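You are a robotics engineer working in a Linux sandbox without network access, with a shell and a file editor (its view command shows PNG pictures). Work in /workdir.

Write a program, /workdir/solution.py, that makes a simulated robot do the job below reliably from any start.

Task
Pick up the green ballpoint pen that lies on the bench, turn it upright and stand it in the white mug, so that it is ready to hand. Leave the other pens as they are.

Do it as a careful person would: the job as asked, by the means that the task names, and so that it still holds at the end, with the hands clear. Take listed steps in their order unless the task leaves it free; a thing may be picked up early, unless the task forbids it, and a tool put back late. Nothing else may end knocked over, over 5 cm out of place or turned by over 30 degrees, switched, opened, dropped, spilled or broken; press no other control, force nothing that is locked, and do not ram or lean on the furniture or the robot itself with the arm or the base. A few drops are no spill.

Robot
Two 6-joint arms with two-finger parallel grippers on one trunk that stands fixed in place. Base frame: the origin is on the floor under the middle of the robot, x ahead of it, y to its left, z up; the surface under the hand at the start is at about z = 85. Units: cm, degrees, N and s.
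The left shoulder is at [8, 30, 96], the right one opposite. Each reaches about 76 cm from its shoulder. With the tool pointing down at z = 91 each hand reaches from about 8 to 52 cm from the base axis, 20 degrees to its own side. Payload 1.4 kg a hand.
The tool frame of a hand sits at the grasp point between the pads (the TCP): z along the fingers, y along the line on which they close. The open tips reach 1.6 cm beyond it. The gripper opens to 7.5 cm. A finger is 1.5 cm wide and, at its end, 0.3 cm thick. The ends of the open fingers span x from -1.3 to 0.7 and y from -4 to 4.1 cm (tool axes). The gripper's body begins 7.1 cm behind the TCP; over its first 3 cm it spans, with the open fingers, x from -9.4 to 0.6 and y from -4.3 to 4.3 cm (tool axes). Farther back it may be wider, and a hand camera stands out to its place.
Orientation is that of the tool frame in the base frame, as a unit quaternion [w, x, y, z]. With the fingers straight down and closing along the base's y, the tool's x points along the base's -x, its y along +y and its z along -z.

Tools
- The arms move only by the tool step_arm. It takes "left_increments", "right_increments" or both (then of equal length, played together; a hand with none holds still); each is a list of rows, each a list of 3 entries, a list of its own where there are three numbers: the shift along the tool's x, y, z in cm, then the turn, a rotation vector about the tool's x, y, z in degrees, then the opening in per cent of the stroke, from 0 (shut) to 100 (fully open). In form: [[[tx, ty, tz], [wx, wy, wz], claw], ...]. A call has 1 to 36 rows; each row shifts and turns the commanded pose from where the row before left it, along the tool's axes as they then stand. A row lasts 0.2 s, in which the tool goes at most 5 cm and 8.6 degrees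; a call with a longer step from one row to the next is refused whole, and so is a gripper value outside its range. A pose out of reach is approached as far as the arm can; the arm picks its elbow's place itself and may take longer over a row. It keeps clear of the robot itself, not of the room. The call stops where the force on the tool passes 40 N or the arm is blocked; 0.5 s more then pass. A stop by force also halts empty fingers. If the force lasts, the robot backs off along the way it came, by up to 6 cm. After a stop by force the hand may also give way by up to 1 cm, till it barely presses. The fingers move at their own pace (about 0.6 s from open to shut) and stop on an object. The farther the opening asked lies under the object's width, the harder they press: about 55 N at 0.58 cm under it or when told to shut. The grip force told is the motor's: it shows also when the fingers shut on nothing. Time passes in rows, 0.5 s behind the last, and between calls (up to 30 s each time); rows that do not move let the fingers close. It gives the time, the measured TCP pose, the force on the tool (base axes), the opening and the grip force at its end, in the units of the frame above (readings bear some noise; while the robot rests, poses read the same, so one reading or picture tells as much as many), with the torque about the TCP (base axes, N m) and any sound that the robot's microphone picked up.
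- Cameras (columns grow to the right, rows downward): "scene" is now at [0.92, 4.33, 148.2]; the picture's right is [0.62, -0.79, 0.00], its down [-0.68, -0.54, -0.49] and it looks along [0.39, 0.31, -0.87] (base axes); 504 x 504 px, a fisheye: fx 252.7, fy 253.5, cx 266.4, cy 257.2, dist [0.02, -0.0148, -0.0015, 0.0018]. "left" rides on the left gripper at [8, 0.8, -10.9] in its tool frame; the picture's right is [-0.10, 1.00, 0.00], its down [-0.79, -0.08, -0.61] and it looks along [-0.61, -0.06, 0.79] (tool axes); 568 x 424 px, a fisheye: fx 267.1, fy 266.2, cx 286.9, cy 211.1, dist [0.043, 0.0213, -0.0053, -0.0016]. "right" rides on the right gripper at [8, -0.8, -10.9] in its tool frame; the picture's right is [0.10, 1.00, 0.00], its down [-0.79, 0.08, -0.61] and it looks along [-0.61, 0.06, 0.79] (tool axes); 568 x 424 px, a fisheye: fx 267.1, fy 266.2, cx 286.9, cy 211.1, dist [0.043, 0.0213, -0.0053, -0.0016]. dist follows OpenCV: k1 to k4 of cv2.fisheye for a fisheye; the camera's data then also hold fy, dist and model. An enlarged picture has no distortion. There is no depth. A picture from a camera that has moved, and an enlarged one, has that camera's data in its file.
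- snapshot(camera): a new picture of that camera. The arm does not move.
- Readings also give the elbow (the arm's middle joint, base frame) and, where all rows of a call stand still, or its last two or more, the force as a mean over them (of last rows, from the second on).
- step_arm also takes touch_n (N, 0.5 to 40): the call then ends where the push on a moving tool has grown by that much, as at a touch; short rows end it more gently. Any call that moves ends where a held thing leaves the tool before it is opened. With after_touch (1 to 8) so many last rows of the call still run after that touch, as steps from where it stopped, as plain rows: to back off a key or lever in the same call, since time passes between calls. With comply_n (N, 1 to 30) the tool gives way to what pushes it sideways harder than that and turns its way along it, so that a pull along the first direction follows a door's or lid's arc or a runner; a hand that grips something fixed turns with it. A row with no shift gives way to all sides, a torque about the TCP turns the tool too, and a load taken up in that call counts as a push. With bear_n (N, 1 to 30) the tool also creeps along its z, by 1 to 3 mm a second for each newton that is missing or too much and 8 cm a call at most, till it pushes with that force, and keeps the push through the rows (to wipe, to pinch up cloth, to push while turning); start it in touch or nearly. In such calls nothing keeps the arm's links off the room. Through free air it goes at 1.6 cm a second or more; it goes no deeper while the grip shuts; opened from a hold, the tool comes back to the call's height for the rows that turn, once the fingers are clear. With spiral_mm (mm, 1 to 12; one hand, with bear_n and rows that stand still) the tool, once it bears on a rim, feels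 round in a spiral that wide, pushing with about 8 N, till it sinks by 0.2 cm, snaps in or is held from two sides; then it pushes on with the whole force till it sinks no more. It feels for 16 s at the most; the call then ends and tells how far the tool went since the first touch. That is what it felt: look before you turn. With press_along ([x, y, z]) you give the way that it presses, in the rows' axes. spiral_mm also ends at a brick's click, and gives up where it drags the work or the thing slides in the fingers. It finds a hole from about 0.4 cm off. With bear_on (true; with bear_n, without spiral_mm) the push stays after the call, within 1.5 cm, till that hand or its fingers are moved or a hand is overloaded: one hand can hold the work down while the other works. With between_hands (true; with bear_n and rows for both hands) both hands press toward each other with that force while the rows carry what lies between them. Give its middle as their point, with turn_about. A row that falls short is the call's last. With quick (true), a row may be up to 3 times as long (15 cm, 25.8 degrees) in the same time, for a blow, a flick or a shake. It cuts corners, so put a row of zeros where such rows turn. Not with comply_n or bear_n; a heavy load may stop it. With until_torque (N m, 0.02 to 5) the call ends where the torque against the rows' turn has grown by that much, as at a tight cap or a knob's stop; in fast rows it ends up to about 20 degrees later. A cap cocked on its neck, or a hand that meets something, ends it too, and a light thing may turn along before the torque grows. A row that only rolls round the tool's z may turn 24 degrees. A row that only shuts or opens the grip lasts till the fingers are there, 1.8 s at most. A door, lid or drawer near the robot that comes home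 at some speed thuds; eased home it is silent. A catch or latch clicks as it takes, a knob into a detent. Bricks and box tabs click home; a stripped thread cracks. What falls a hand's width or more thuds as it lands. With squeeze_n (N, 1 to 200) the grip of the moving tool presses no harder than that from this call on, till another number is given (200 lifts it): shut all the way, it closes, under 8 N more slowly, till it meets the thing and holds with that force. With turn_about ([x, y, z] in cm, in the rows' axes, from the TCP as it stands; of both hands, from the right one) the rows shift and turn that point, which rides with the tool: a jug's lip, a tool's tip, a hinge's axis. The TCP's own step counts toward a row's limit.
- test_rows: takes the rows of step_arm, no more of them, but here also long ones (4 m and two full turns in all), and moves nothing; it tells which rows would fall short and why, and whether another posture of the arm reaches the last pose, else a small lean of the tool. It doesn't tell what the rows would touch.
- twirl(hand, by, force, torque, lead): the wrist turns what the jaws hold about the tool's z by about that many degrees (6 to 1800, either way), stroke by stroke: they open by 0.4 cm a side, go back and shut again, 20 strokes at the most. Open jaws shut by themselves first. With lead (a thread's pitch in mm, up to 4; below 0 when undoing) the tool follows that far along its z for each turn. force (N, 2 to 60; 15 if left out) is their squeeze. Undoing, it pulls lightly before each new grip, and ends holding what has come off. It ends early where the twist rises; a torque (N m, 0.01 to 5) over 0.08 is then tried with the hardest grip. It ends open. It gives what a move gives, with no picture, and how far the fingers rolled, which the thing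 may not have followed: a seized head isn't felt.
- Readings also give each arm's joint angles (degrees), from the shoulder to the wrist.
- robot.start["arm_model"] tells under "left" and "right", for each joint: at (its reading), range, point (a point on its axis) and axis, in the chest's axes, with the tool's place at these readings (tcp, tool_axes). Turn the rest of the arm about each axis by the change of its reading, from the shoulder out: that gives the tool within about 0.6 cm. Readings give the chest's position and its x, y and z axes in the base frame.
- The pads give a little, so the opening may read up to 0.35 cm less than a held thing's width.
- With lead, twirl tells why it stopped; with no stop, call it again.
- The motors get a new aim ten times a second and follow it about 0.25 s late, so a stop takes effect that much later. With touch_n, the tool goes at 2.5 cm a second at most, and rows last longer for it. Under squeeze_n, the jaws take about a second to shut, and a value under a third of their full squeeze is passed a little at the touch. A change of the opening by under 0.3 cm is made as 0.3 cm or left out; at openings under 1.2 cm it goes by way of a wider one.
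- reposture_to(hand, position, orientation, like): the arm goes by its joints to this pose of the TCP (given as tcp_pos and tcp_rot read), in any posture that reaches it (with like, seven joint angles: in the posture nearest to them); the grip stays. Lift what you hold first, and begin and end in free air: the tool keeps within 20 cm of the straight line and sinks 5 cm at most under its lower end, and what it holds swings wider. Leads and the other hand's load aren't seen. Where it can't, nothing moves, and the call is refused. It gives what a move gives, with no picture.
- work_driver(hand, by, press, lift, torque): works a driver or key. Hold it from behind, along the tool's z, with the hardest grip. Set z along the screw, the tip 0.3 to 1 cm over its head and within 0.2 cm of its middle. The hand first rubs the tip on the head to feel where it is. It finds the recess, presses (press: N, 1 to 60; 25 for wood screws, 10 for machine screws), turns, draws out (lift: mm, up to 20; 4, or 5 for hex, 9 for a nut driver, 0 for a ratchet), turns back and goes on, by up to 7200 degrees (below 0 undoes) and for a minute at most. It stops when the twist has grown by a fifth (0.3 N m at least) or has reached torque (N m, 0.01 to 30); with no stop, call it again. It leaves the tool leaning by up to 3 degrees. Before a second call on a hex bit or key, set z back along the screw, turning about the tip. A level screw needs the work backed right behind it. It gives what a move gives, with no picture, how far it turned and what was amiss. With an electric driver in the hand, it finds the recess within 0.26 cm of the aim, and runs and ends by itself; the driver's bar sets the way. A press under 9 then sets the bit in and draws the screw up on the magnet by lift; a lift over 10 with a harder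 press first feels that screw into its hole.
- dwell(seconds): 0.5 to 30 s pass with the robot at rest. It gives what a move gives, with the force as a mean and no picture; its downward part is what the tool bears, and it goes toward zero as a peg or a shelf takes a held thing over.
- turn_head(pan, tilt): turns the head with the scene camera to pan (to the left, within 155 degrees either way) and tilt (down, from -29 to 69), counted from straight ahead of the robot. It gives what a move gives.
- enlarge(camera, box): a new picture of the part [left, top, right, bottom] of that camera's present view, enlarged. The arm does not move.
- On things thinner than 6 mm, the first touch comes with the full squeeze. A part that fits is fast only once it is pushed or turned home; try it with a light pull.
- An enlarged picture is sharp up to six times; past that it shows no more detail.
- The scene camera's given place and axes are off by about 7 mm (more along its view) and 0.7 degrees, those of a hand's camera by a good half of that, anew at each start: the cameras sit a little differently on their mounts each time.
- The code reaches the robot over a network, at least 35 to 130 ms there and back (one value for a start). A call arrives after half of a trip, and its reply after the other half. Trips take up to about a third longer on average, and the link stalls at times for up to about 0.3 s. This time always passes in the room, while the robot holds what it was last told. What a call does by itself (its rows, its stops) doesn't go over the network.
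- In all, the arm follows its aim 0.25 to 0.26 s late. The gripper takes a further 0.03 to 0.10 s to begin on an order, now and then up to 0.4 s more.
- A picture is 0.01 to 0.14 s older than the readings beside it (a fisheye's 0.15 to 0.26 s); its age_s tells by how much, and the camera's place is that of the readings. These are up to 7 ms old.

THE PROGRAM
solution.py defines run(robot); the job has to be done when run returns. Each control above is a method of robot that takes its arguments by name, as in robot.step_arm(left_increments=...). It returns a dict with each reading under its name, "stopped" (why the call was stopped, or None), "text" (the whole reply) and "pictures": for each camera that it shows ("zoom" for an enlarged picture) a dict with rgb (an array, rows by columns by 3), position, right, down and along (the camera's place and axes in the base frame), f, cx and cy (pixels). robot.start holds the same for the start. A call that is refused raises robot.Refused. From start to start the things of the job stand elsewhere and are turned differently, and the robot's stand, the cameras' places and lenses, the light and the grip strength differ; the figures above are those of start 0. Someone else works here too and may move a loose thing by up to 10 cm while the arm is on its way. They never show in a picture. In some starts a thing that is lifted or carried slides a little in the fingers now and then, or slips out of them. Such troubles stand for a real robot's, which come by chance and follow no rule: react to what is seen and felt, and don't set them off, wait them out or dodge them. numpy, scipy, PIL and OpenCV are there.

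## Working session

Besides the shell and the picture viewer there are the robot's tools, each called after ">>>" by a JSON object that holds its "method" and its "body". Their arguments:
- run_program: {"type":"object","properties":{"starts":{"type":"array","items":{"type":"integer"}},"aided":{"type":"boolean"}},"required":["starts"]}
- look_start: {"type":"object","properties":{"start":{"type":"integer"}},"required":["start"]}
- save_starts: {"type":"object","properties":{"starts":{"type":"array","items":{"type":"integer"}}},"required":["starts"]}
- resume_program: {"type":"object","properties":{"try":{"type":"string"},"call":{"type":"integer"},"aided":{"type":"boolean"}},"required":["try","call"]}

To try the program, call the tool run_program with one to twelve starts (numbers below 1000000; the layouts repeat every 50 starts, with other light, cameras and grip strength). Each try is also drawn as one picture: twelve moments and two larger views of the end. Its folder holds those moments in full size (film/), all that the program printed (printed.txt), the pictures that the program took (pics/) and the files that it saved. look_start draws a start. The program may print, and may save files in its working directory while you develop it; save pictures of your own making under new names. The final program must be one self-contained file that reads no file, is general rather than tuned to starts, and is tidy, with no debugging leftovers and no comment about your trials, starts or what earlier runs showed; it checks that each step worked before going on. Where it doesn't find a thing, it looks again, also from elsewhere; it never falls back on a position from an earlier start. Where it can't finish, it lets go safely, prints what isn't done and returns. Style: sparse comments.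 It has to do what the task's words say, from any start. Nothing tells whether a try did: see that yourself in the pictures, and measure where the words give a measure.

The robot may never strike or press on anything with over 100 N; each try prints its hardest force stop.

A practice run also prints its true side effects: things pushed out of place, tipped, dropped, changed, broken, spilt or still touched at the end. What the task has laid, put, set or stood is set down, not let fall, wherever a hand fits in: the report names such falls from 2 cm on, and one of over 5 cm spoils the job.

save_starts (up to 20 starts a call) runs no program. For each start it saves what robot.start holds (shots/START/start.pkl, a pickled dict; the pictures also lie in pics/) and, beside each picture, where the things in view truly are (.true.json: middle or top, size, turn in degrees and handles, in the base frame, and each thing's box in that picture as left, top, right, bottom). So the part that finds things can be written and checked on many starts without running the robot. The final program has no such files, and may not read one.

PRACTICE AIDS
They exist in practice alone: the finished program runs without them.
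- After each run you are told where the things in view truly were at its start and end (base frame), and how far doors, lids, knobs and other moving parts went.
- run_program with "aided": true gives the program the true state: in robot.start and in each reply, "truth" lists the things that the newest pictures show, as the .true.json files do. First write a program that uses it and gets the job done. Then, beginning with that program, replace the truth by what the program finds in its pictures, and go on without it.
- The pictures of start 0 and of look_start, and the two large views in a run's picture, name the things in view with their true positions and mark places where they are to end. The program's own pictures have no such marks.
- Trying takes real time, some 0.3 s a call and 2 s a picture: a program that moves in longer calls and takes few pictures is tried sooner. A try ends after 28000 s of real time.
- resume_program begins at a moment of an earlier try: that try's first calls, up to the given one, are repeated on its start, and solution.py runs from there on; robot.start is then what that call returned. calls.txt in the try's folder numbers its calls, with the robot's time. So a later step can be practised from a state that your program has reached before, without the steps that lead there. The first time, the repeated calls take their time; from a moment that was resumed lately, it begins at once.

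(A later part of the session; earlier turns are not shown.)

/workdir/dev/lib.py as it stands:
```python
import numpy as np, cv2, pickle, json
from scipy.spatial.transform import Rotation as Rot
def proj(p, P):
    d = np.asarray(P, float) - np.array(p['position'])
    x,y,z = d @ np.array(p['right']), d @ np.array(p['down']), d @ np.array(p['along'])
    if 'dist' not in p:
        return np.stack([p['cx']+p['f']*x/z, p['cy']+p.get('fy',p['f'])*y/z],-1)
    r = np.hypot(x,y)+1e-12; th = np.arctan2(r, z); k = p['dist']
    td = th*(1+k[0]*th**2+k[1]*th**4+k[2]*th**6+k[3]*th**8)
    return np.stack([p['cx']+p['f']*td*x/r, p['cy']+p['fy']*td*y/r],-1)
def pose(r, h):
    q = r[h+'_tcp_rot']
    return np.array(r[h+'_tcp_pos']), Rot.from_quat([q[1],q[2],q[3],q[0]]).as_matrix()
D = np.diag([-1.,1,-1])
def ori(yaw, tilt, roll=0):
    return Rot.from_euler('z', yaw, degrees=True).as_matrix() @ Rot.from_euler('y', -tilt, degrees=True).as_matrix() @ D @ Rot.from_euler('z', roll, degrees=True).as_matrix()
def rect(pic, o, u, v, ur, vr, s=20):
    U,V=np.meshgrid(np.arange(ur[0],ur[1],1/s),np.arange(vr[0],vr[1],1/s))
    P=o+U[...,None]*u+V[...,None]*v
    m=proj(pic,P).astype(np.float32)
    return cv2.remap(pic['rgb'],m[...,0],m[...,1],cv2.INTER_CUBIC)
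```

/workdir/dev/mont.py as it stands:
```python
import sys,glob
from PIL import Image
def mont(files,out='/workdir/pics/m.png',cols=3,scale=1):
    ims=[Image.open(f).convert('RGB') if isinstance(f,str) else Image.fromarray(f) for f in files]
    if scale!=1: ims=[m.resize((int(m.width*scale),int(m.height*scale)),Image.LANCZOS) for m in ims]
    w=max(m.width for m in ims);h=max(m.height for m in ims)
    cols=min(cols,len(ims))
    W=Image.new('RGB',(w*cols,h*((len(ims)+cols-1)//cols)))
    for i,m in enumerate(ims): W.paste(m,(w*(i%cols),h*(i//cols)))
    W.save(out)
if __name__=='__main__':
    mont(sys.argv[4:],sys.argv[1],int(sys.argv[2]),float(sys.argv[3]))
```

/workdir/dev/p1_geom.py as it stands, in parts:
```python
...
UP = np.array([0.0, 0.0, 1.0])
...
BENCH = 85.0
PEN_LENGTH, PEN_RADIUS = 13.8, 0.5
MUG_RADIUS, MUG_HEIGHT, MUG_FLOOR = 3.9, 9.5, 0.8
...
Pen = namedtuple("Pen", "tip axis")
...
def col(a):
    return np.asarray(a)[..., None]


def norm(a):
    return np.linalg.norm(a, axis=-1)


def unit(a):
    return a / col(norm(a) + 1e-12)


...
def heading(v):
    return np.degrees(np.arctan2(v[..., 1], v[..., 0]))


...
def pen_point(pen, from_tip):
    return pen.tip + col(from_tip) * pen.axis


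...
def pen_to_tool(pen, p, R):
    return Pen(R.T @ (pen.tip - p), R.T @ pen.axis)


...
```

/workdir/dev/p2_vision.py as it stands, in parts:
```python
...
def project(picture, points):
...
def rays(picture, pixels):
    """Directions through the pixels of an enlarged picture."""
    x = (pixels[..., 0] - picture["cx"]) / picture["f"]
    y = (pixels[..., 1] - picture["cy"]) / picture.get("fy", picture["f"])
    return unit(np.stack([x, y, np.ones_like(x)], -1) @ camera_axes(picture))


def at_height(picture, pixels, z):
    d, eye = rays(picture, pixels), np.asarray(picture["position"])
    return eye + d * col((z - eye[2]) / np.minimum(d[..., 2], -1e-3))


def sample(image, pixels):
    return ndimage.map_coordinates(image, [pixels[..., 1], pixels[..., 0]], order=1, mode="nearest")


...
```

View /workdir/start0/pics/000_scene.png

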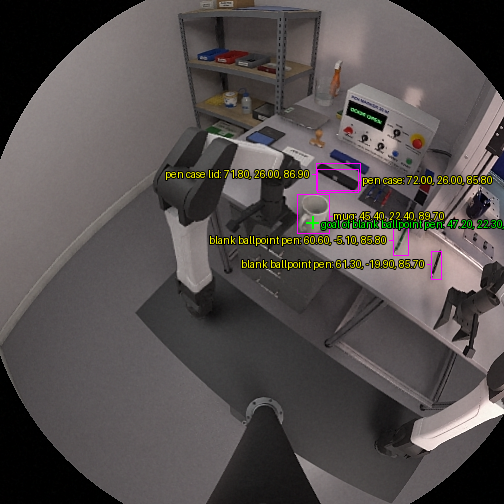

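View /workdir/pics/m.png

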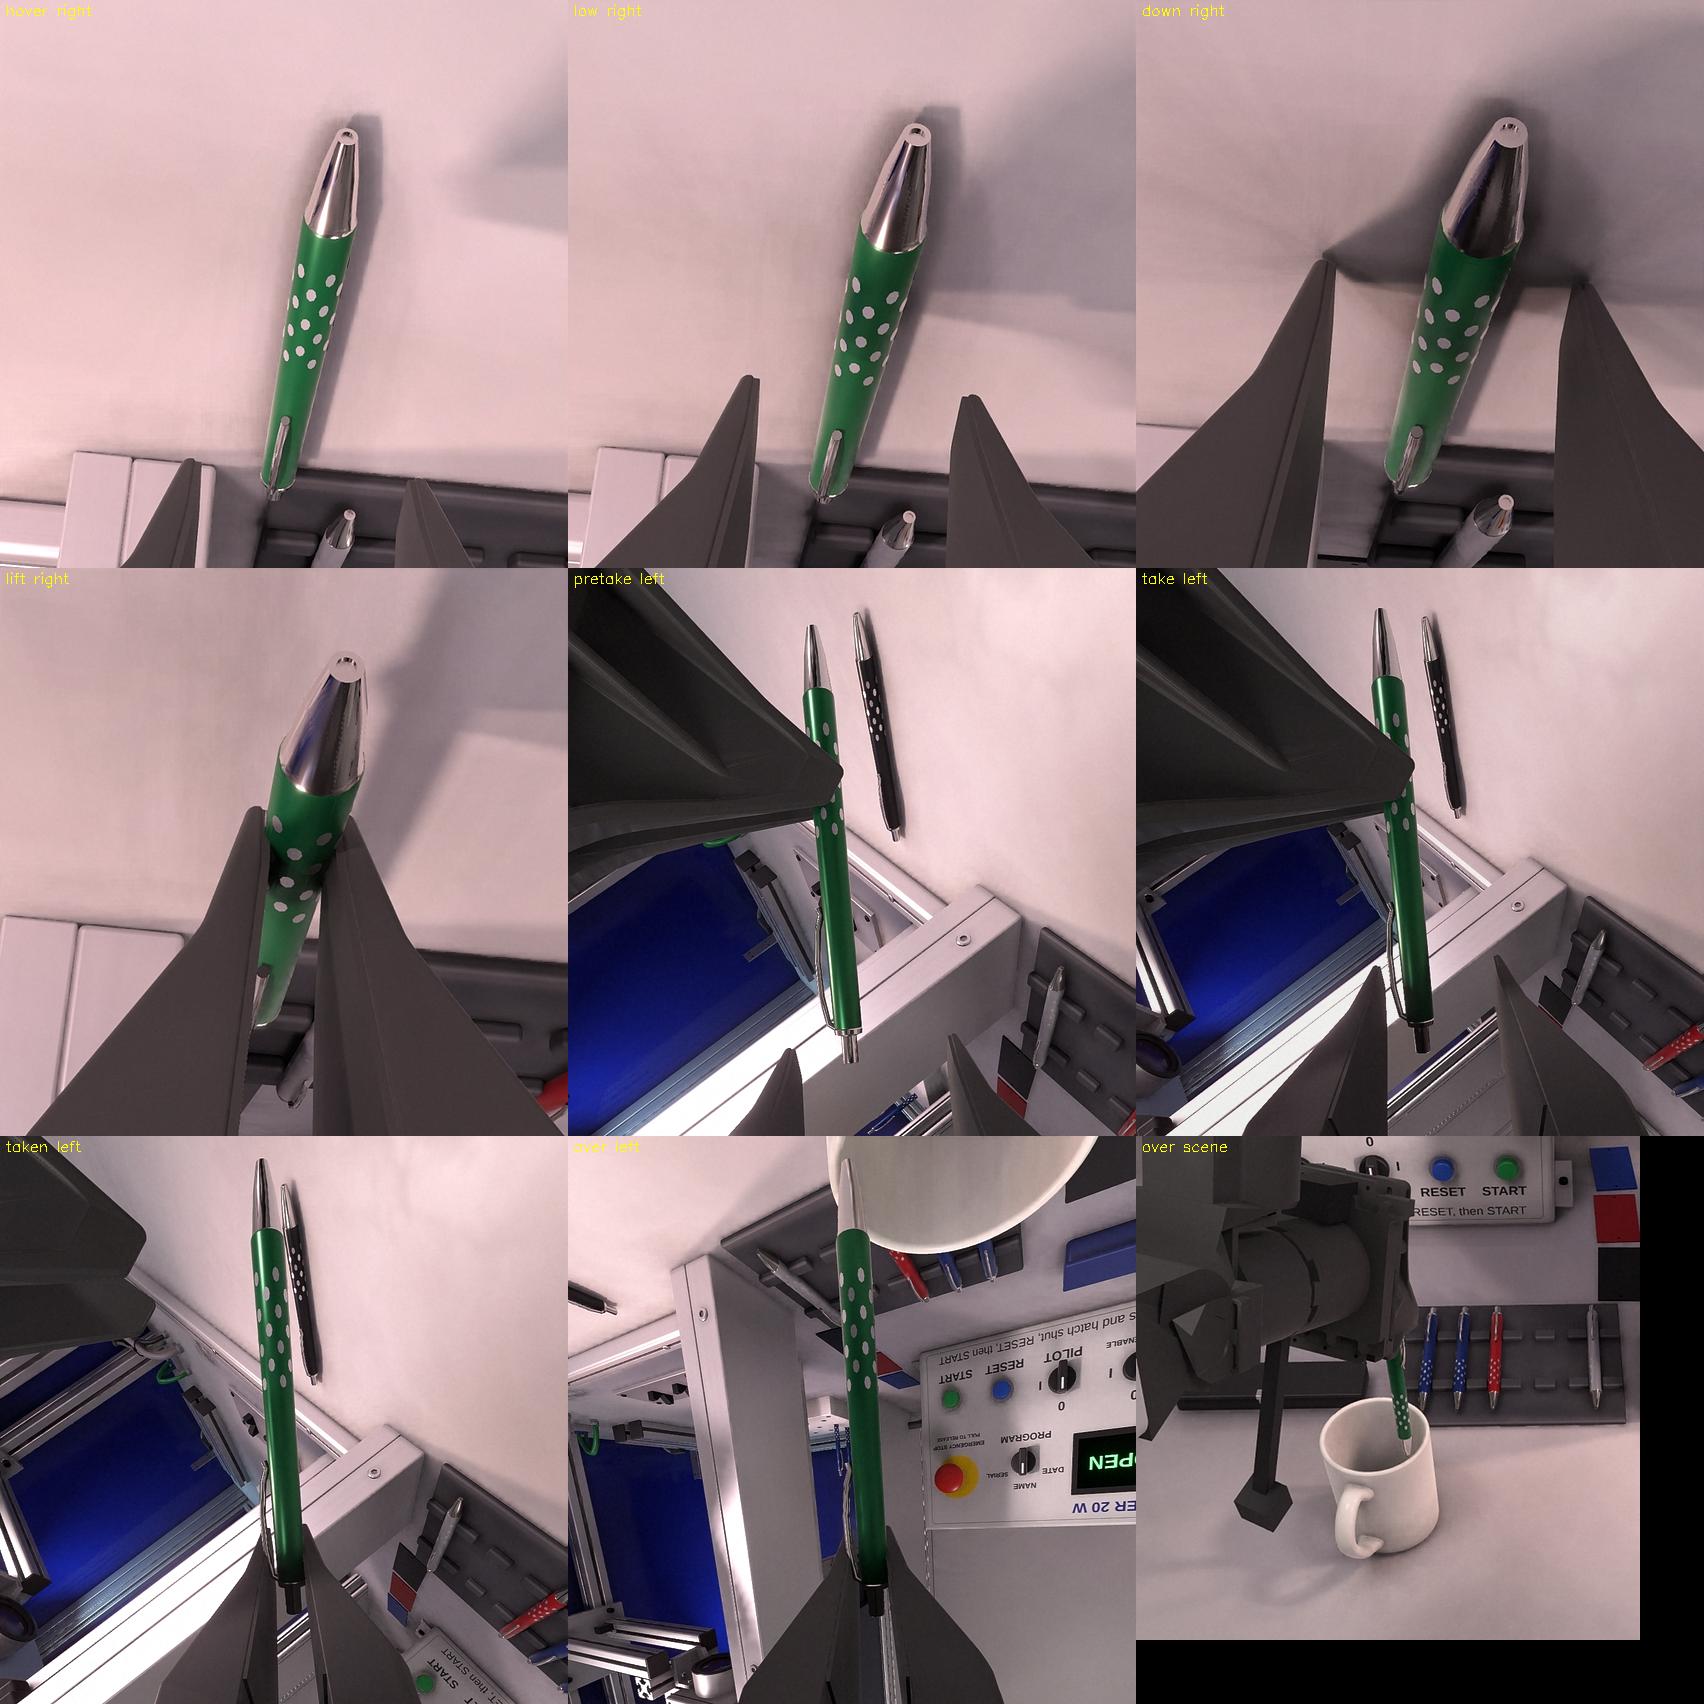

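```bash
cd /workdir/dev; cat > t4.py <<'E'
import glob,pickle
exec(open('p1_geom.py').read()+open('p2_vision.py').read())
from mont import mont
def greenness(rgb):
    r,g,b=np.moveaxis(cv2.GaussianBlur(rgb.astype(np.float32),(0,0),0.8),-1,0)
    return (g-np.maximum(r,b))/(g+12)
out=[]
for f in sorted(glob.glob('../runs/009_*/log.pkl'))[:6]:
    L=pickle.load(open(f,'rb'))
    im=L[2]['zoom']['rgb'].copy(); im[greenness(im)>0.12]=(255,0,255); out.append(im)
mont(out,cols=3)
# cast statistics
for c in ['scene','left','right']:
    v=[]
    for s in range(60):
        im=cv2.imread(f'../shots/{s}/pics/000_{c}.png')[...,::-1]
        g=greenness(im); m=im.mean(-1)>60
        v.append((np.median(g[m]),(g>0.12).sum()))
    v=np.array(v); print(c,np.sort(v[:,0])[[0,1,30,-3,-2,-1]].round(3),np.sort(v[:,1])[[0,30,-3,-2,-1]],np.argsort(v[:,1])[-3:])
E
python t4.py
```

```text
scene [-0.163 -0.134 -0.085 -0.044 -0.043 -0.039] [ 341.  969. 6426. 7454. 7528.] [32  3 58]
left [-0.141 -0.14  -0.083 -0.051 -0.046 -0.043] [  0. 142. 271. 303. 340.] [49 41 58]
right [-0.239 -0.161 -0.091 -0.058 -0.054 -0.051] [  95.  191.  734.  791. 1100.] [36 33 13]
```

View /workdir/pics/m.png

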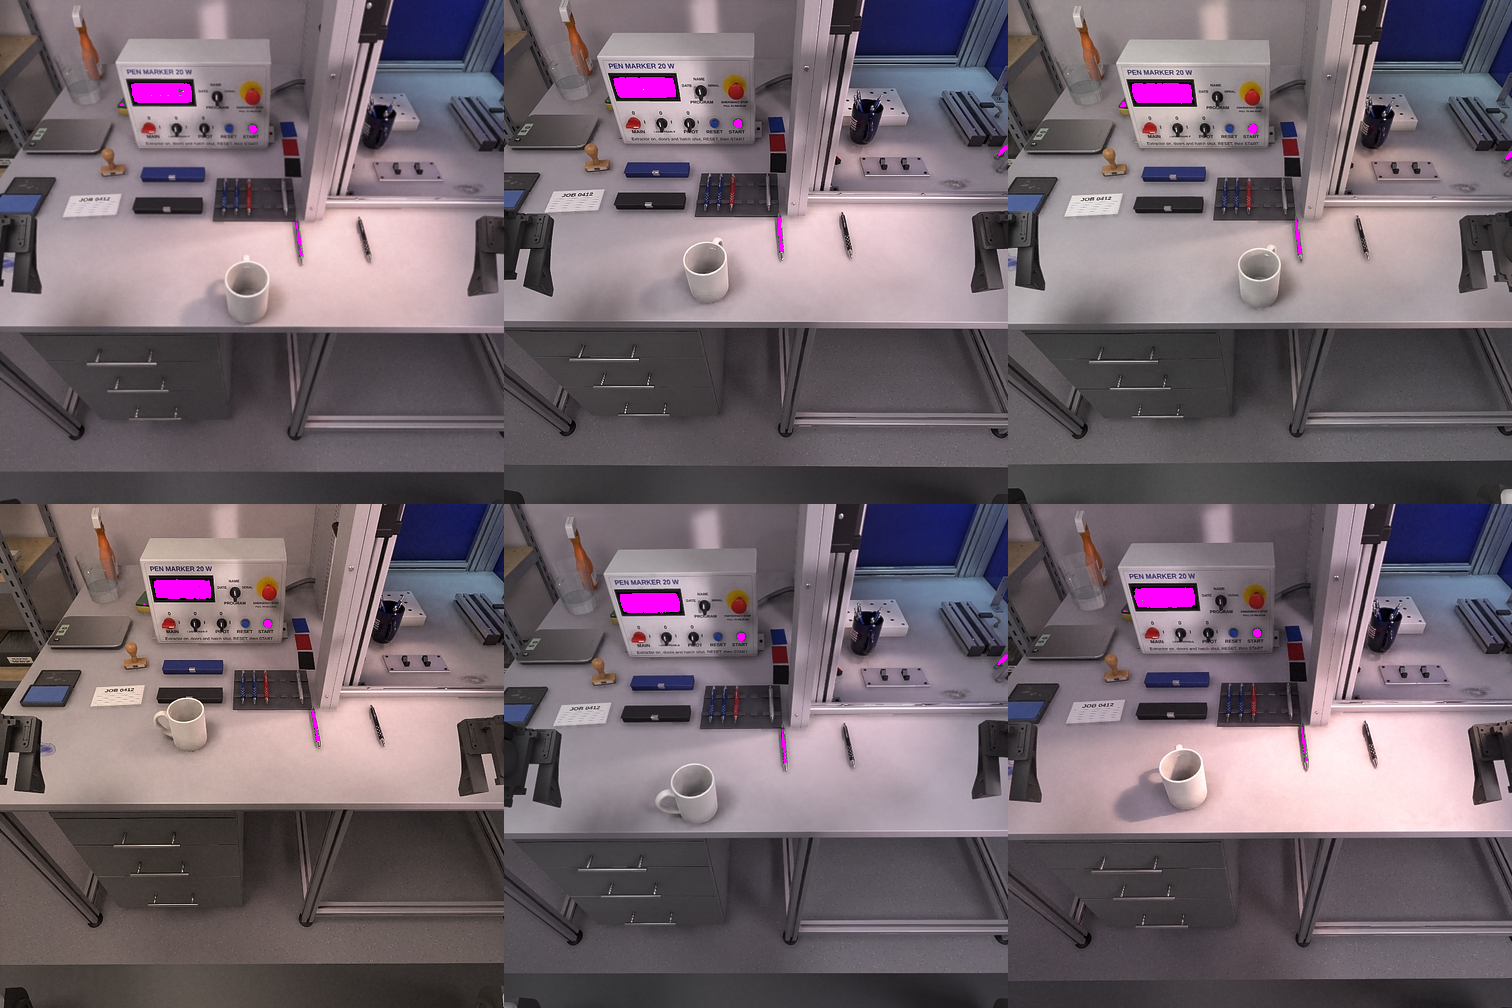

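```bash
cd /workdir/dev; cat > t4.py <<'E'
import glob,pickle
exec(open('p1_geom.py').read()+open('p2_vision.py').read())
from mont import mont
def greenness(rgb):
    r,g,b=np.moveaxis(cv2.GaussianBlur(rgb.astype(np.float32),(0,0),0.8),-1,0)
    return (g-np.maximum(r,b))/(g+12)
out=[]
for s in (3,32,58):
    im=cv2.imread(f'../shots/{s}/pics/000_scene.png')[...,::-1].copy()
    im[greenness(im)>0.12]=(255,0,255); out.append(im)
mont(out,cols=3)
E
python t4.py
```

```text
(no output)
```

View /workdir/pics/m.png

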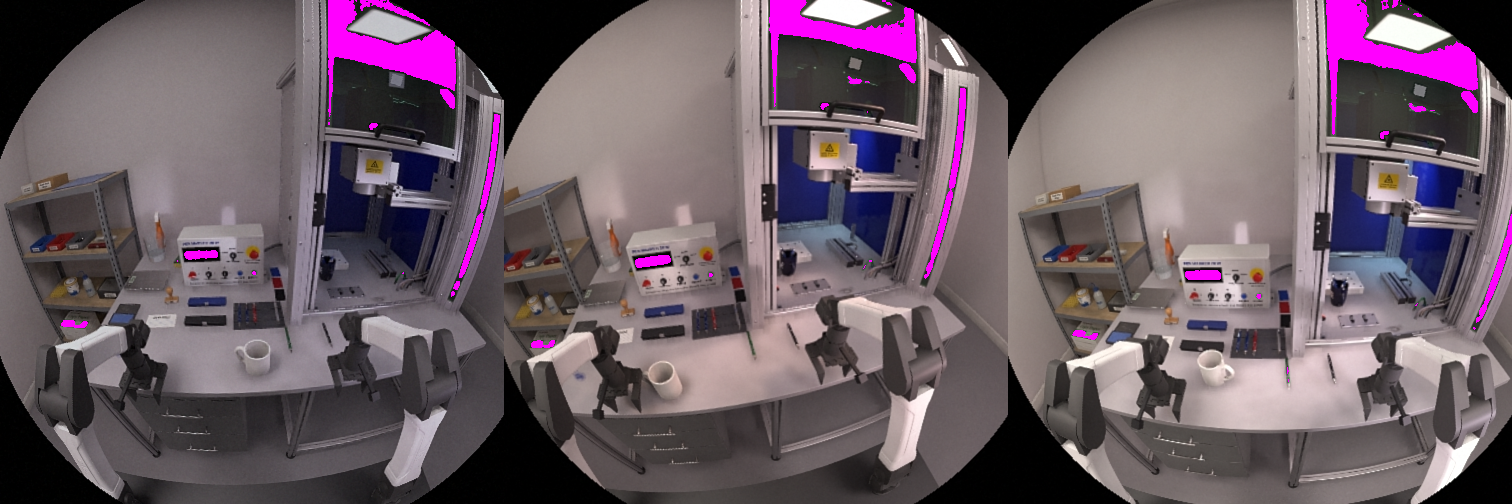

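```bash
cd /workdir/dev; cat > p2b_pen.py <<'E'


# ---------------------------------------------------------------- finding the pen

# A green band in a picture: its middle, directions, ends, and its two edges as lines.
Strip = namedtuple("Strip", "middle along across ends edges")


def green_patches(picture):
    red, green, blue = np.moveaxis(cv2.GaussianBlur(picture["rgb"].astype(np.float32), (0, 0), 0.8), -1, 0)
    labels, count = ndimage.label((green - np.maximum(red, blue)) / (green + 12) > 0.12, np.ones((3, 3)))
    sizes = np.bincount(labels.ravel())
    largest = 1 + np.argsort(-sizes[1:])[:25]
    return [np.argwhere(labels == i)[:, ::-1].astype(float) for i in largest if sizes[i] >= 4]


def outer_line(t, edge):
    keep = np.ones(len(t), bool)
    for _ in range(10):
        line = np.polyfit(t[keep], edge[keep], 1)
        keep = edge > np.polyval(line, t) - 0.8
    return line


def strip_of(pixels):
    middle = pixels.mean(0)
    along = np.linalg.eigh(np.cov(pixels.T))[1][:, 1]
    across = np.array([-along[1], along[0]])
    t, w = (pixels - middle) @ along, (pixels - middle) @ across
    if np.ptp(t) < 10:
        return None
    bins = (t - t.min()).astype(int) // 2
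    used = np.unique(bins)
    places = t.min() + 2 * used + 1
    edges = np.array([sign * outer_line(places, ndimage.maximum(sign * w, bins, used) + 0.3) for sign in (-1, 1)])
    low, high = (np.polyval(edge, t) for edge in edges)
    central = t[np.abs(2 * w - low - high) < 0.55 * (high - low) + 1]
    return Strip(middle, along, across, np.array([central.min(), central.max()]), edges) if len(central) else None


def strip_pixels(strip, t, w=0.0):
    """Pixels at places t along a strip and w (-1 to 1) across it."""
    low, high = (np.polyval(edge, t) for edge in strip.edges)
    return strip.middle + col(t) * strip.along + col((low + high + w * (high - low)) / 2) * strip.across


def turned_round(strip):
    return Strip(strip.middle, -strip.along, strip.across, -strip.ends[::-1], strip.edges * [-1, 1])


def green_strips(picture):
    """Strips of the larger green patches, alone and with the pieces that continue them."""
    patches, strips = green_patches(picture), []
    for i, seed in enumerate(patches[:8]):
        members = {i}
        strip = strip_of(seed)
        while strip is not None:
            strips.append(strip)
            width = max(3.0, np.ptp(strip.edges[:, 1]))
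            centre, gaps = strip.edges.mean(0), {}
            for j in set(range(i + 1, len(patches))) - members:
                t, w = (patches[j] - strip.middle) @ strip.along, (patches[j] - strip.middle) @ strip.across
                if np.abs(w - np.polyval(centre, t)).max() < 1.1 * width and len(t) > 0.15 * width ** 2:
                    gaps[j] = max(t.min() - strip.ends[1], strip.ends[0] - t.max())
            if not gaps or min(gaps.values()) > 5 * width:
                break
            members.add(min(gaps, key=gaps.get))
            strip = strip_of(np.vstack([patches[j] for j in members]))
    return strips


def dots_first(picture, strip):
    """How much more the first half of a strip is dotted than the second; the dots are by the tip."""
    share, w = np.meshgrid(np.linspace(0, 1, 101), np.linspace(-0.6, 0.6, 7))
    values = sample(picture["rgb"].min(-1).astype(float), strip_pixels(strip, strip.ends[0] + share * np.ptp(strip.ends), w))
    ripple = np.abs(values - ndimage.gaussian_filter1d(values, 3, axis=1)).mean(0)
    return np.log((ripple[10:42].mean() + 0.3) / (ripple[59:91].mean() + 0.3))


def lying_pens(picture):
    """The green pens that seem to lie on the bench, best first."""
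    found = []
    for strip in green_strips(picture):
        if dots_first(picture, strip) < 0:
            strip = turned_round(strip)
        ends = at_height(picture, strip_pixels(strip, strip.ends), BENCH + 2 * PEN_RADIUS)
        width = norm(np.subtract(*at_height(picture, strip_pixels(strip, np.zeros(2), np.array([-1, 1])), BENCH)))
        error = abs(norm(ends[1] - ends[0]) / np.ptp(GREEN_PART) - 1)
        if error < 0.3 and width < 2.2:
            axis = unit(ends[1] - ends[0])
            found.append((error, Pen(ends.mean(0) - GREEN_PART.mean() * axis - 0.8 * PEN_RADIUS * UP, axis)))
    return [pen for _, pen in sorted(found, key=lambda entry: entry[0])]


def fit_pen(picture, strip, guess, slack, sure_end):
    """The misfit and the pen that shows as this strip; the end that isn't sure may be hidden.

    slack gives how far the guess may be off at the pen's two ends, in cm along the base's axes.
    """
    eye, expected = np.asarray(picture["position"]), pen_point(guess, GREEN_PART)
    if np.diff(project(picture, expected), axis=0)[0] @ strip.along < 0:
        strip = turned_round(strip)
    width = max(3.0, np.ptp(strip.edges[:, 1]))

    def model(v):
        axis = unit(guess.axis + v[3:6])
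        return Pen(expected.mean(0) + v[:3] - GREEN_PART.mean() * axis, axis)

    def misfits(v):
        pen = model(v)
        centres = pen_point(pen, GREEN_PART)
        side = unit(np.cross(pen.axis, eye - pen.tip))
        ends = (project(picture, centres + PEN_RADIUS * np.cross(side, pen.axis)) - strip.middle) @ strip.along
        hidden = (ends - strip.ends) * [-1, 1] / (0.1 * width + 1)
        other = 1 - sure_end
        hidden[other] = min(hidden[other], np.sqrt(2 * np.log1p(hidden[other] ** 2 / 2)))
        corners = project(picture, centres + (1 + v[6]) * PEN_RADIUS * np.array([[side], [-side]])) - strip.middle
        t, w = corners @ strip.along, np.sort(corners @ strip.across, axis=0)
        sides = (w - strip.edges[:, :1] * t - strip.edges[:, 1:]) / (0.012 * width + 0.4)
        return np.r_[hidden, sides.ravel(), ((centres - expected) / slack).ravel(), v[3:6] @ guess.axis, v[6] / 0.06]

    fit = optimize.least_squares(misfits, np.zeros(7), x_scale=[1, 1, 1, 0.1, 0.1, 0.1, 0.05], max_nfev=40)
    DEBUG.append((fit.x[6], fit.fun.round(1), width))
    return 2 * fit.cost, model(fit.x)


def locate_pen(picture, guess, slack, sure_end):
    fits = [fit_pen(picture, strip, guess, slack, sure_end) for strip in green_strips(picture)
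            if np.ptp(strip.ends) > 2 * np.ptp(strip.edges[:, 1])]
    misfit, pen = min(fits, key=lambda entry: entry[0], default=(np.inf, None))
    DEBUG.append(sorted(round(f[0],1) for f in fits))
    return pen if misfit < 30 else None
E
sed -i 's/^PEN_LENGTH, PEN_RADIUS = 13.8, 0.5/PEN_LENGTH, PEN_RADIUS = 13.8, 0.5\nGREEN_PART = np.array([2.0, 12.55])/' p1_geom.py
cat > t5.py <<'E'
import glob,pickle,time
exec(open('p1_geom.py').read()+open('p2_vision.py').read()+open('p2b_pen.py').read())
from mont import mont
np.set_printoptions(precision=2,suppress=True,linewidth=200)
DEBUG=[]
for f in sorted(glob.glob('../runs/009_*/log.pkl')):
    L=pickle.load(open(f,'rb'))
    pen=[t for t in L[0]['truth'] if 'ballp' in t['name'] and t['yaw']==85][0]
    for k in (2,0):
        pic=L[k]['zoom']; t=time.time()
        P=lying_pens(pic)
        print(f[8:20],k,len(P),[(pen_point(p,6.35)-pen['centre'],round(float(heading(p.axis)),1)) for p in P],[ (round(dots_first(pic,s),2),round(np.ptp(s.ends)),round(np.ptp(s.edges[:,1]),1)) for s in green_strips(pic)][:2] if k==0 else '',round(time.time()-t,2))
E
python t5.py | sed 's/np.float64//g; s/array//g'
```

```text
009_start11/ 2 1 [(([-1.23, -0.3 , -0.2 ]), 1.0)]  0.03
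009_start11/ 0 1 [(([-1.28, -0.41, -0.2 ]), 0.2)] [((-1.87), 144, (16.2))] 0.03
009_start14/ 2 1 [(([ 0.79, -0.07, -0.2 ]), 0.5)]  0.03
009_start14/ 0 1 [(([ 0.78, -0.17, -0.2 ]), 0.3)] [((-1.56), 147, (16.9))] 0.03
009_start18/ 2 1 [(([-0.2,  1.8, -0.2]), 2.1)]  0.03
009_start18/ 0 1 [(([-0.2 ,  1.72, -0.2 ]), 1.0)] [((-1.77), 143, (16.6))] 0.03
009_start19/ 2 1 [(([-0.22,  0.53, -0.2 ]), 1.1)]  0.03
009_start19/ 0 1 [(([-0.2 ,  0.43, -0.2 ]), 1.3)] [((-2.37), 134, (15.3))] 0.03
009_start2/l 2 1 [(([-1.73, -0.82, -0.2 ]), 1.7)]  0.03
009_start2/l 0 1 [(([-1.62, -0.88, -0.2 ]), 0.5)] [((-1.63), 145, (16.1))] 0.03
009_start20/ 2 1 [(([-0.95,  0.29, -0.2 ]), 2.2)]  0.02
009_start20/ 0 1 [(([-0.93,  0.16, -0.2 ]), 2.2)] [((-1.9), 148, (16.9))] 0.03
009_start24/ 2 1 [(([-0.84,  0.32, -0.2 ]), 1.7)]  0.03
009_start24/ 0 1 [(([-0.85,  0.24, -0.2 ]), 0.7)] [((-2.12), 150, (16.8))] 0.03
009_start3/l 2 1 [(([ 0.19,  0.98, -0.2 ]), 0.5)]  0.04
009_start3/l 0 1 [(([ 0.15,  0.86, -0.2 ]), 1.0)] [((-2.19), 133, (15.2))] 0.03
009_start31/ 2 1 [(([-0.75, -1.41, -0.2 ]), -0.1)]  0.03
009_start31/ 0 1 [(([-0.72, -1.48, -0.2 ]), -0.7)] [((-1.62), 137, (16.3))] 0.03
009_start34/ 2 2 [(([ 1.08, -0.8 , -0.2 ]), 1.0), (([ 35.85, -65.84,  -0.2 ]), -45.4)]  0.03
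009_start34/ 0 1 [(([ 1.27, -0.9 , -0.2 ]), 0.6)] [((-1.61), 144, (16.4))] 0.03
009_start4/l 2 1 [(([-0.18,  0.95, -0.2 ]), 1.2)]  0.03
009_start4/l 0 1 [(([-0.29,  0.83, -0.2 ]), 0.1)] [((-1.73), 142, (15.7))] 0.03
009_start5/l 2 0 []  0.03
009_start5/l 0 1 [(([ 0.82, -0.31, -0.2 ]), 0.5)] [((-1.74), 142, (15.5))] 0.03
```

```bash
cd /workdir/dev; cat > t6.py <<'E'
import glob,pickle,time
exec(open('p1_geom.py').read()+open('p2_vision.py').read()+open('p2b_pen.py').read())
from mont import mont
np.set_printoptions(precision=2,suppress=True,linewidth=200)
DEBUG=[]
L=pickle.load(open('../runs/009_start5/log.pkl','rb'))
pic=L[2]['zoom']; im=pic['rgb'].copy()
for p in green_patches(pic):
    im[p[:,1].astype(int),p[:,0].astype(int)]=(255,0,255)
out=[cv2.resize(x[170:310,230:370],None,fx=4,fy=4,interpolation=cv2.INTER_NEAREST) for x in (pic['rgb'],im)]
L=pickle.load(open('../runs/008_start1/log.pkl','rb'))
for k in (2,3,4,7,9,10,12,13,15,17,18,19):
    l=L[k]; pic=l['zoom']
    pens=[t for t in l['truth'] if 'ballp' in t['name']]; 
    but=[t for t in l['truth'] if t['name']=='pen button']
    tp=[t for t in pens if abs(t['tilt']-90)>0.5 or t['yaw'] not in (90,-90)]
    if not tp: print(k,'none'); continue
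    c=np.array(tp[0]['centre'])
    b=[t for t in but if abs(norm(np.array(t['centre'])-c)-6.9)<.4]
    ax=unit(np.array(b[0]['centre'])-c) if b else (unit(np.array([1,0,.03])) if k<8 else UP)
    guess=Pen(c-6.35*ax,ax)
    DEBUG.clear(); t=time.time()
    pen=locate_pen(pic,guess,np.array([2.,2,2]),0 if k not in (9,10) else 1)
    print(k,l['tag'],None if pen is None else (pen_point(pen,6.35)-c,pen.axis,ax),DEBUG[-1],round(time.time()-t,2))
    print('    ',DEBUG[int(np.argmin([np.sum(d[1]**2) for d in DEBUG[:-1]]))])
    h=l['cam']; s=l['state']; w,x,y,z=s[h+'_tcp_rot']; R=Rotation.from_quat([x,y,z,w]).as_matrix()
    im=pic['rgb'].copy()
    for s_ in green_strips(pic):
        for w in (-1,1):
            a,b=strip_pixels(s_,s_.ends,w); cv2.line(im,tuple(a.round().astype(int)),tuple(b.round().astype(int)),(255,0,255),1)
    if pen is not None:
        pt=pen_to_tool(pen,np.array(s[h+'_tcp_pos']),R); sc=-pt.tip@pt.axis
        print('     tool: s',round(sc,2),pen_point(pt,sc),pt.axis)
        for uv in project(pic,pen_point(pen,np.array([0,2,12.55,13.8]))): cv2.circle(im,tuple(uv.round().astype(int)),3,(255,255,0),1)
    if k in (2,4,7,9,12,13,18): out.append(im)
mont(out,cols=3)
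E
python t6.py | sed 's/np.float64//g; s/array//g'
```

```text
2 hover (([-0.56,  0.49,  0.21]), ([ 1.  , -0.01,  0.01]), ([1.  , 0.  , 0.03])) [(6.1)] 0.02
     ((-0.06383517882064473), ([-0.3, -0.8,  0.5, -1.3, -0.5,  1.3, -0.3,  0.3,  0.1, -0.3,  0.2,  0. , -0. , -1.1]), (41.245132221319864))
     tool: s 1.91 [3.67 0.4  5.53] [-0.83 -0.01  0.55]
3 low (([-0.54,  0.25,  0.16]), ([ 1.  , -0.01,  0.01]), ([1.  , 0.01, 0.  ])) [(5.6)] 0.02
     ((-0.06998881924447899), ([-0.3, -1. ,  0.4, -1.2, -0.4,  1.2, -0.3,  0.2,  0.1, -0.3,  0. ,  0.1, -0. , -1.2]), (49.54191792884942))
     tool: s 4.42 [1.66 0.24 2.45] [-0.83 -0.02  0.56]
4 down (([-1.09,  0.35,  0.19]), ([ 1.  , -0.01, -0.01]), ([1.  , 0.01, 0.  ])) [(7.8)] 0.02
     ((-0.07094713614929381), ([-0.5, -1.5,  0.4, -1.2, -0.4,  1.2, -0.5,  0.2,  0.1, -0.5,  0.1,  0.1,  0. , -1.2]), (62.16710228474982))
     tool: s 4.97 [0.51 0.18 0.74] [-0.82 -0.02  0.58]
7 lift None [(88.4)] 0.03
     ((-0.23934008316124236), ([-1.5, -6.2,  0.8, -3.1, -0.8,  3.1, -2.2,  0. ,  1. , -2.2,  0.3,  0. , -0. , -4. ]), (62.52006448285135))
9 pretake (([-1.01,  0.3 ,  0.87]), ([0.46, 0.69, 0.57]), ([0.6 , 0.63, 0.49])) [(3.7), (11.6), (190.0), (202.3)] 0.06
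     ((-0.056941863669188214), ([-0.3, -0.3, -0.7,  0.3,  0.7, -0.3, -0.2,  0. ,  0.3, -1. ,  0.3,  0.7, -0. , -0.9]), (28.48429787219638))
     tool: s 14.27 [-1.49 -0.82  2.21] [-0.83  0.   -0.56]
10 take (([-0.84, -0.1 ,  0.59]), ([0.48, 0.67, 0.56]), ([0.6 , 0.63, 0.49])) [(1.8), (12.0), (213.2)] 0.05
     ((-0.04249753550353699), ([-0.2, -0.2, -0.3,  0. ,  0.3, -0.1, -0.2, -0.1,  0.1, -0.8,  0.1,  0.5,  0. , -0.7]), (28.805104957875514))
     tool: s 11.72 [ 0.7  -0.6  -1.13] [-0.85  0.   -0.53]
12 taken (([-0.68,  0.01,  0.6 ]), ([0.49, 0.66, 0.57]), ([0.6 , 0.63, 0.5 ])) [(1.6)] 0.02
     ((-0.044518427415934834), ([-0.2, -0.2, -0.3,  0. ,  0.3, -0. , -0.1, -0.1,  0.1, -0.7,  0.1,  0.5,  0. , -0.7]), (29.12151699588792))
     tool: s 11.9 [ 0.7   0.26 -1.16] [-0.86 -0.01 -0.52]
13 over (([-0.01,  0.23,  1.11]), ([-0.14,  0.03,  0.99]), ([0.04, 0.01, 1.  ])) [(2.0)] 0.03
     ((-0.04756120989587577), ([-0.1, -0.2, -0.3,  0. ,  0.3, -0. ,  0.4,  0.1,  0.6, -0.6,  0.2,  0.5,  0. , -0.8]), (29.161094663957492))
     tool: s 11.94 [ 0.76  0.17 -1.23] [-0.85 -0.02 -0.53]
15 in None [(32.4)] 0.03
     ((0.014225093436294666), ([ 0.4,  3.5,  0. ,  0.1, -0. , -0.1,  0.2, -0.1,  3.2,  0.3, -0.5,  3.1, -0. ,  0.2]), (27.4625147526907))
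17 floor None [(41.7)] 0.02
     ((0.0015257841545069722), ([ 0.5,  3.6, -0.1,  0.1,  0.1, -0.1, -0.1, -0.1,  3.8, -0.1, -0.4,  3.8,  0. ,  0. ]), (27.179608598909823))
18 open None [(42.0)] 0.02
     ((-0.013852225531999166), ([ 0.5,  3.5, -0.2,  0.2,  0.2, -0.2,  0. ,  0. ,  3.8,  0.6, -0.6,  3.8,  0. , -0.2]), (26.400590323396763))
19 away None [(42.2)] 0.03
     ((0.010859004889918132), ([ 0.5,  3.6, -0.1,  0.2,  0.1, -0.2,  0. ,  0.1,  3.8,  0.5, -0.4,  3.8,  0. ,  0.2]), (27.363541192599268))
```

View /workdir/pics/m.png

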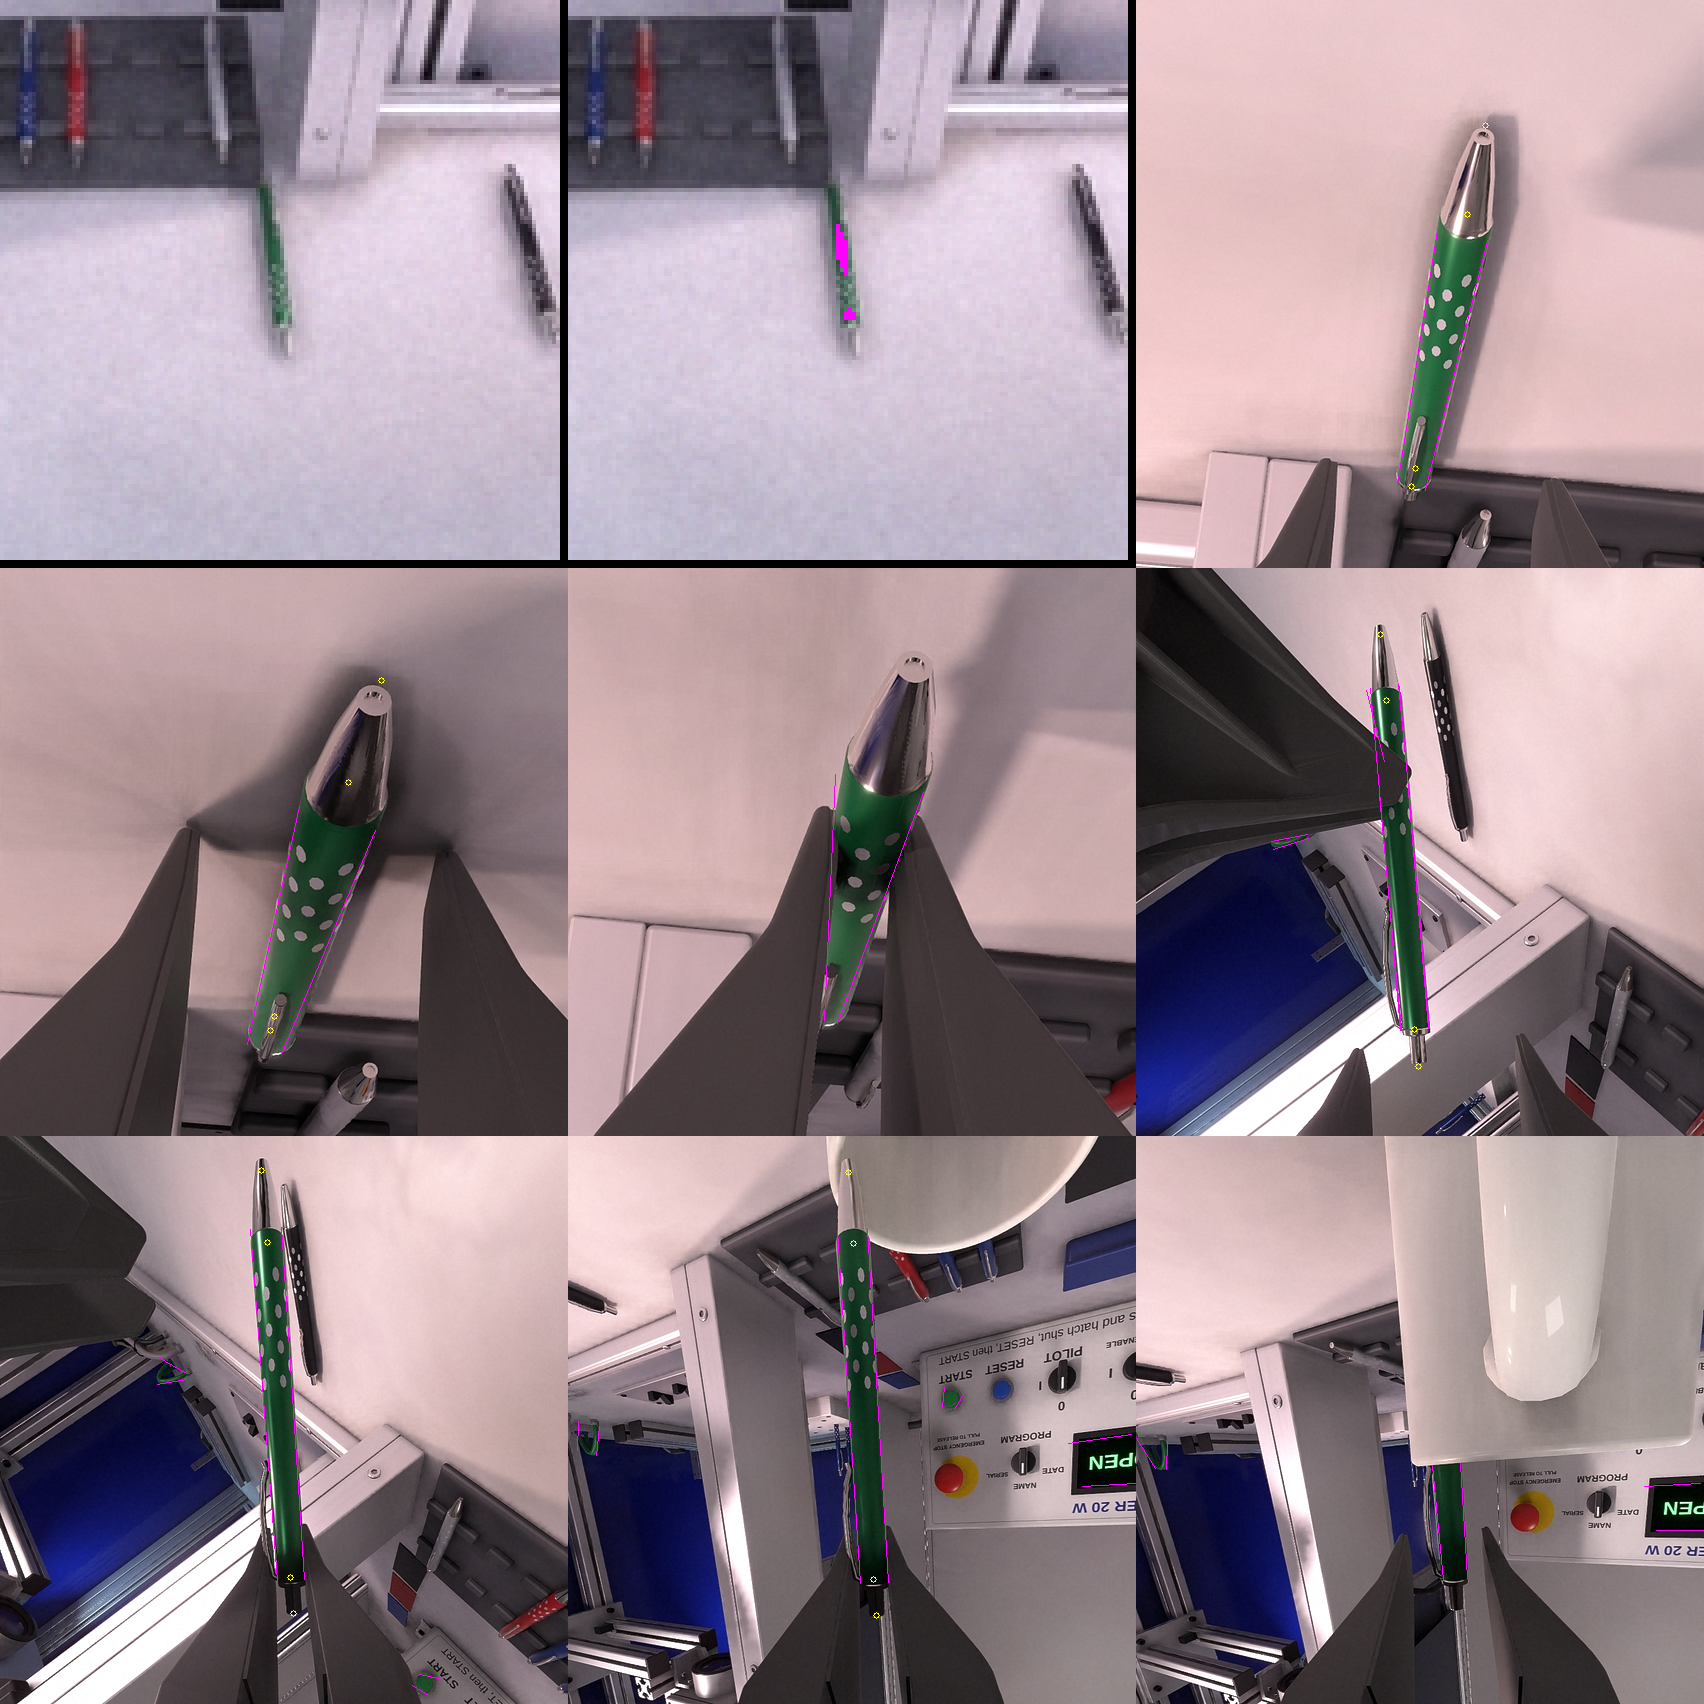

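```bash
cd /workdir/dev; cat > t7.py <<'E'
import glob,pickle,time
exec(open('p1_geom.py').read()+open('p2_vision.py').read()+open('p2b_pen.py').read())
from mont import mont
from lib import rect
np.set_printoptions(precision=3,suppress=True,linewidth=200)
DEBUG=[]
def measure(pic,c,ax):
    st=max([s for s in green_strips(pic) if np.ptp(s.ends)>4*np.ptp(s.edges[:,1])],key=lambda s:np.ptp(s.ends))
    eye=np.array(pic['position'])
    # slide the true line sideways into the observed plane, then read places and widths
    def on_axis(px,lift):
        d=rays(pic,px); side=unit(np.cross(ax,eye-c)); near=np.cross(side,ax)
        t=((c+lift*near-eye)@near)/(d@near); P=eye+t*d
        return (P-c)@ax,(P-c)@side,t
    s=[on_axis(strip_pixels(st,t),0.47)[0] for t in st.ends]
    w=[abs(on_axis(strip_pixels(st,t,1.),0)[1]-on_axis(strip_pixels(st,t,-1.),0)[1]) for t in st.ends]
    o=np.argsort(s); return np.array(s)[o],np.array(w)[o]
for f in sorted(glob.glob('../runs/009_*/log.pkl')):
    L=pickle.load(open(f,'rb'))
    pen=[t for t in L[0]['truth'] if 'ballp' in t['name'] and t['yaw']==85][0]
    s,w=measure(L[0]['zoom'],np.array(pen['centre'])-[0,0,.15],unit(np.array([1,0,.02])))
    print(f[8:20],np.ptp(s).round(2),w)
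print(pen)
for run in ('007','008'):
  L=pickle.load(open(f'../runs/{run}_start1/log.pkl','rb'))
  for k,l in enumerate(L):
    if l['tag'] not in ('hover','low','down','pretake','take','taken','over','offer'): continue
    pic=l['zoom']
    pens=[t for t in l['truth'] if 'ballp' in t['name']]; 
    but=[t for t in l['truth'] if t['name']=='pen button']
    tp=[t for t in pens if abs(t['tilt']-90)>0.5 or t['yaw'] not in (90,-90)]
    if not tp: continue
    c=np.array(tp[0]['centre'])
    b=[t for t in but if abs(norm(np.array(t['centre'])-c)-6.9)<.4]
    ax=-np.array(b[0]['axis'])*np.sign(-np.array(b[0]['axis'])@(np.array(b[0]['centre'])-c)) if b else unit(np.array([1,0,.02]))
    try: s,w=measure(pic,c,ax)
    except ValueError: continue
    print(run,k,l['tag'],l['cam'],s,np.ptp(s).round(2),w/np.ptp(s)*10.5,ax,unit(np.array(b[0]['centre'])-c) if b else '')
E
python t7.py | sed 's/np.float64//g; s/array//g'
```

```text
009_start11/ 10.57 [0.923 0.896]
009_start14/ 10.94 [0.99  0.892]
009_start18/ 10.58 [0.963 0.901]
009_start19/ 10.52 [1.019 0.709]
009_start2/l 10.4 [0.911 0.856]
009_start20/ 10.82 [1.247 0.56 ]
009_start24/ 10.59 [0.951 0.922]
009_start3/l 10.5 [1.076 0.641]
009_start31/ 10.48 [0.959 0.87 ]
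009_start34/ 10.81 [0.952 0.883]
009_start4/l 10.53 [0.891 0.861]
009_start5/l 10.62 [0.888 0.855]
{'name': 'blank ballpoint pen', 'centre': [60.6, -10.1, 85.8], 'size': [1.5, 1.0, 12.7], 'yaw': 85.0, 'tilt': 89, 'foot_top_z': [84.8, 86.8]}
007 2 hover right [-4.673  6.247] 10.92 [0.93  0.827] [1.   0.   0.02] 
007 3 low right [-4.564  6.18 ] 10.74 [0.941 0.837] [1.   0.01 0.03] [1.    0.014 0.   ]
007 4 down right [-4.622  6.19 ] 10.81 [0.932 0.828] [1.   0.01 0.03] [1.    0.014 0.   ]
007 8 offer scene [-4.794  5.804] 10.6 [0.929 0.904] [1.   0.01 0.03] [1.    0.014 0.   ]
007 9 pretake left [-3.742  7.568] 11.31 [0.939 0.852] [1.   0.01 0.03] [1.    0.014 0.   ]
007 10 take left [-3.852  7.637] 11.49 [0.928 0.858] [1.   0.01 0.03] [1.    0.014 0.   ]
007 11 take scene [-4.722  5.732] 10.45 [0.886 0.942] [1.   0.01 0.03] [1.    0.014 0.   ]
007 12 taken left [-3.871  7.658] 11.53 [0.923 0.854] [1.   0.01 0.03] [1.    0.014 0.   ]
007 13 over left [-2.122  7.274] 9.4 [1.138 1.04 ] [1.   0.01 0.03] [1.    0.014 0.   ]
007 14 over scene [-4.718  5.802] 10.52 [0.9  0.98] [1.   0.01 0.03] [1.    0.014 0.   ]
008 2 hover right [-4.663  6.268] 10.93 [0.929 0.832] [1.   0.   0.02] 
008 3 low right [-4.54   6.256] 10.8 [0.937 0.83 ] [1.   0.01 0.03] [1.    0.014 0.   ]
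008 8 offer scene [-5.38   6.502] 11.88 [0.659 0.741] [1.   0.   0.02] 
008 9 pretake left [-4.619  6.299] 10.92 [0.895 1.041] [0.59 0.62 0.52] [0.603 0.633 0.486]
008 10 take left [-4.752  6.292] 11.04 [0.903 1.029] [0.59 0.62 0.52] [0.603 0.633 0.486]
008 11 take scene [-5.24   5.223] 10.46 [0.932 0.934] [0.59 0.62 0.52] [0.603 0.633 0.486]
008 12 taken left [-4.567  6.464] 11.03 [0.899 1.026] [0.6  0.61 0.52] [0.599 0.628 0.497]
008 13 over left [-2.981  7.551] 10.53 [0.889 1.047] [ 0.02 -0.02  1.  ] [0.043 0.014 0.999]
008 14 over scene [-4.639  3.17 ] 7.81 [0.976 1.318] [ 0.02 -0.02  1.  ] [0.043 0.014 0.999]
```

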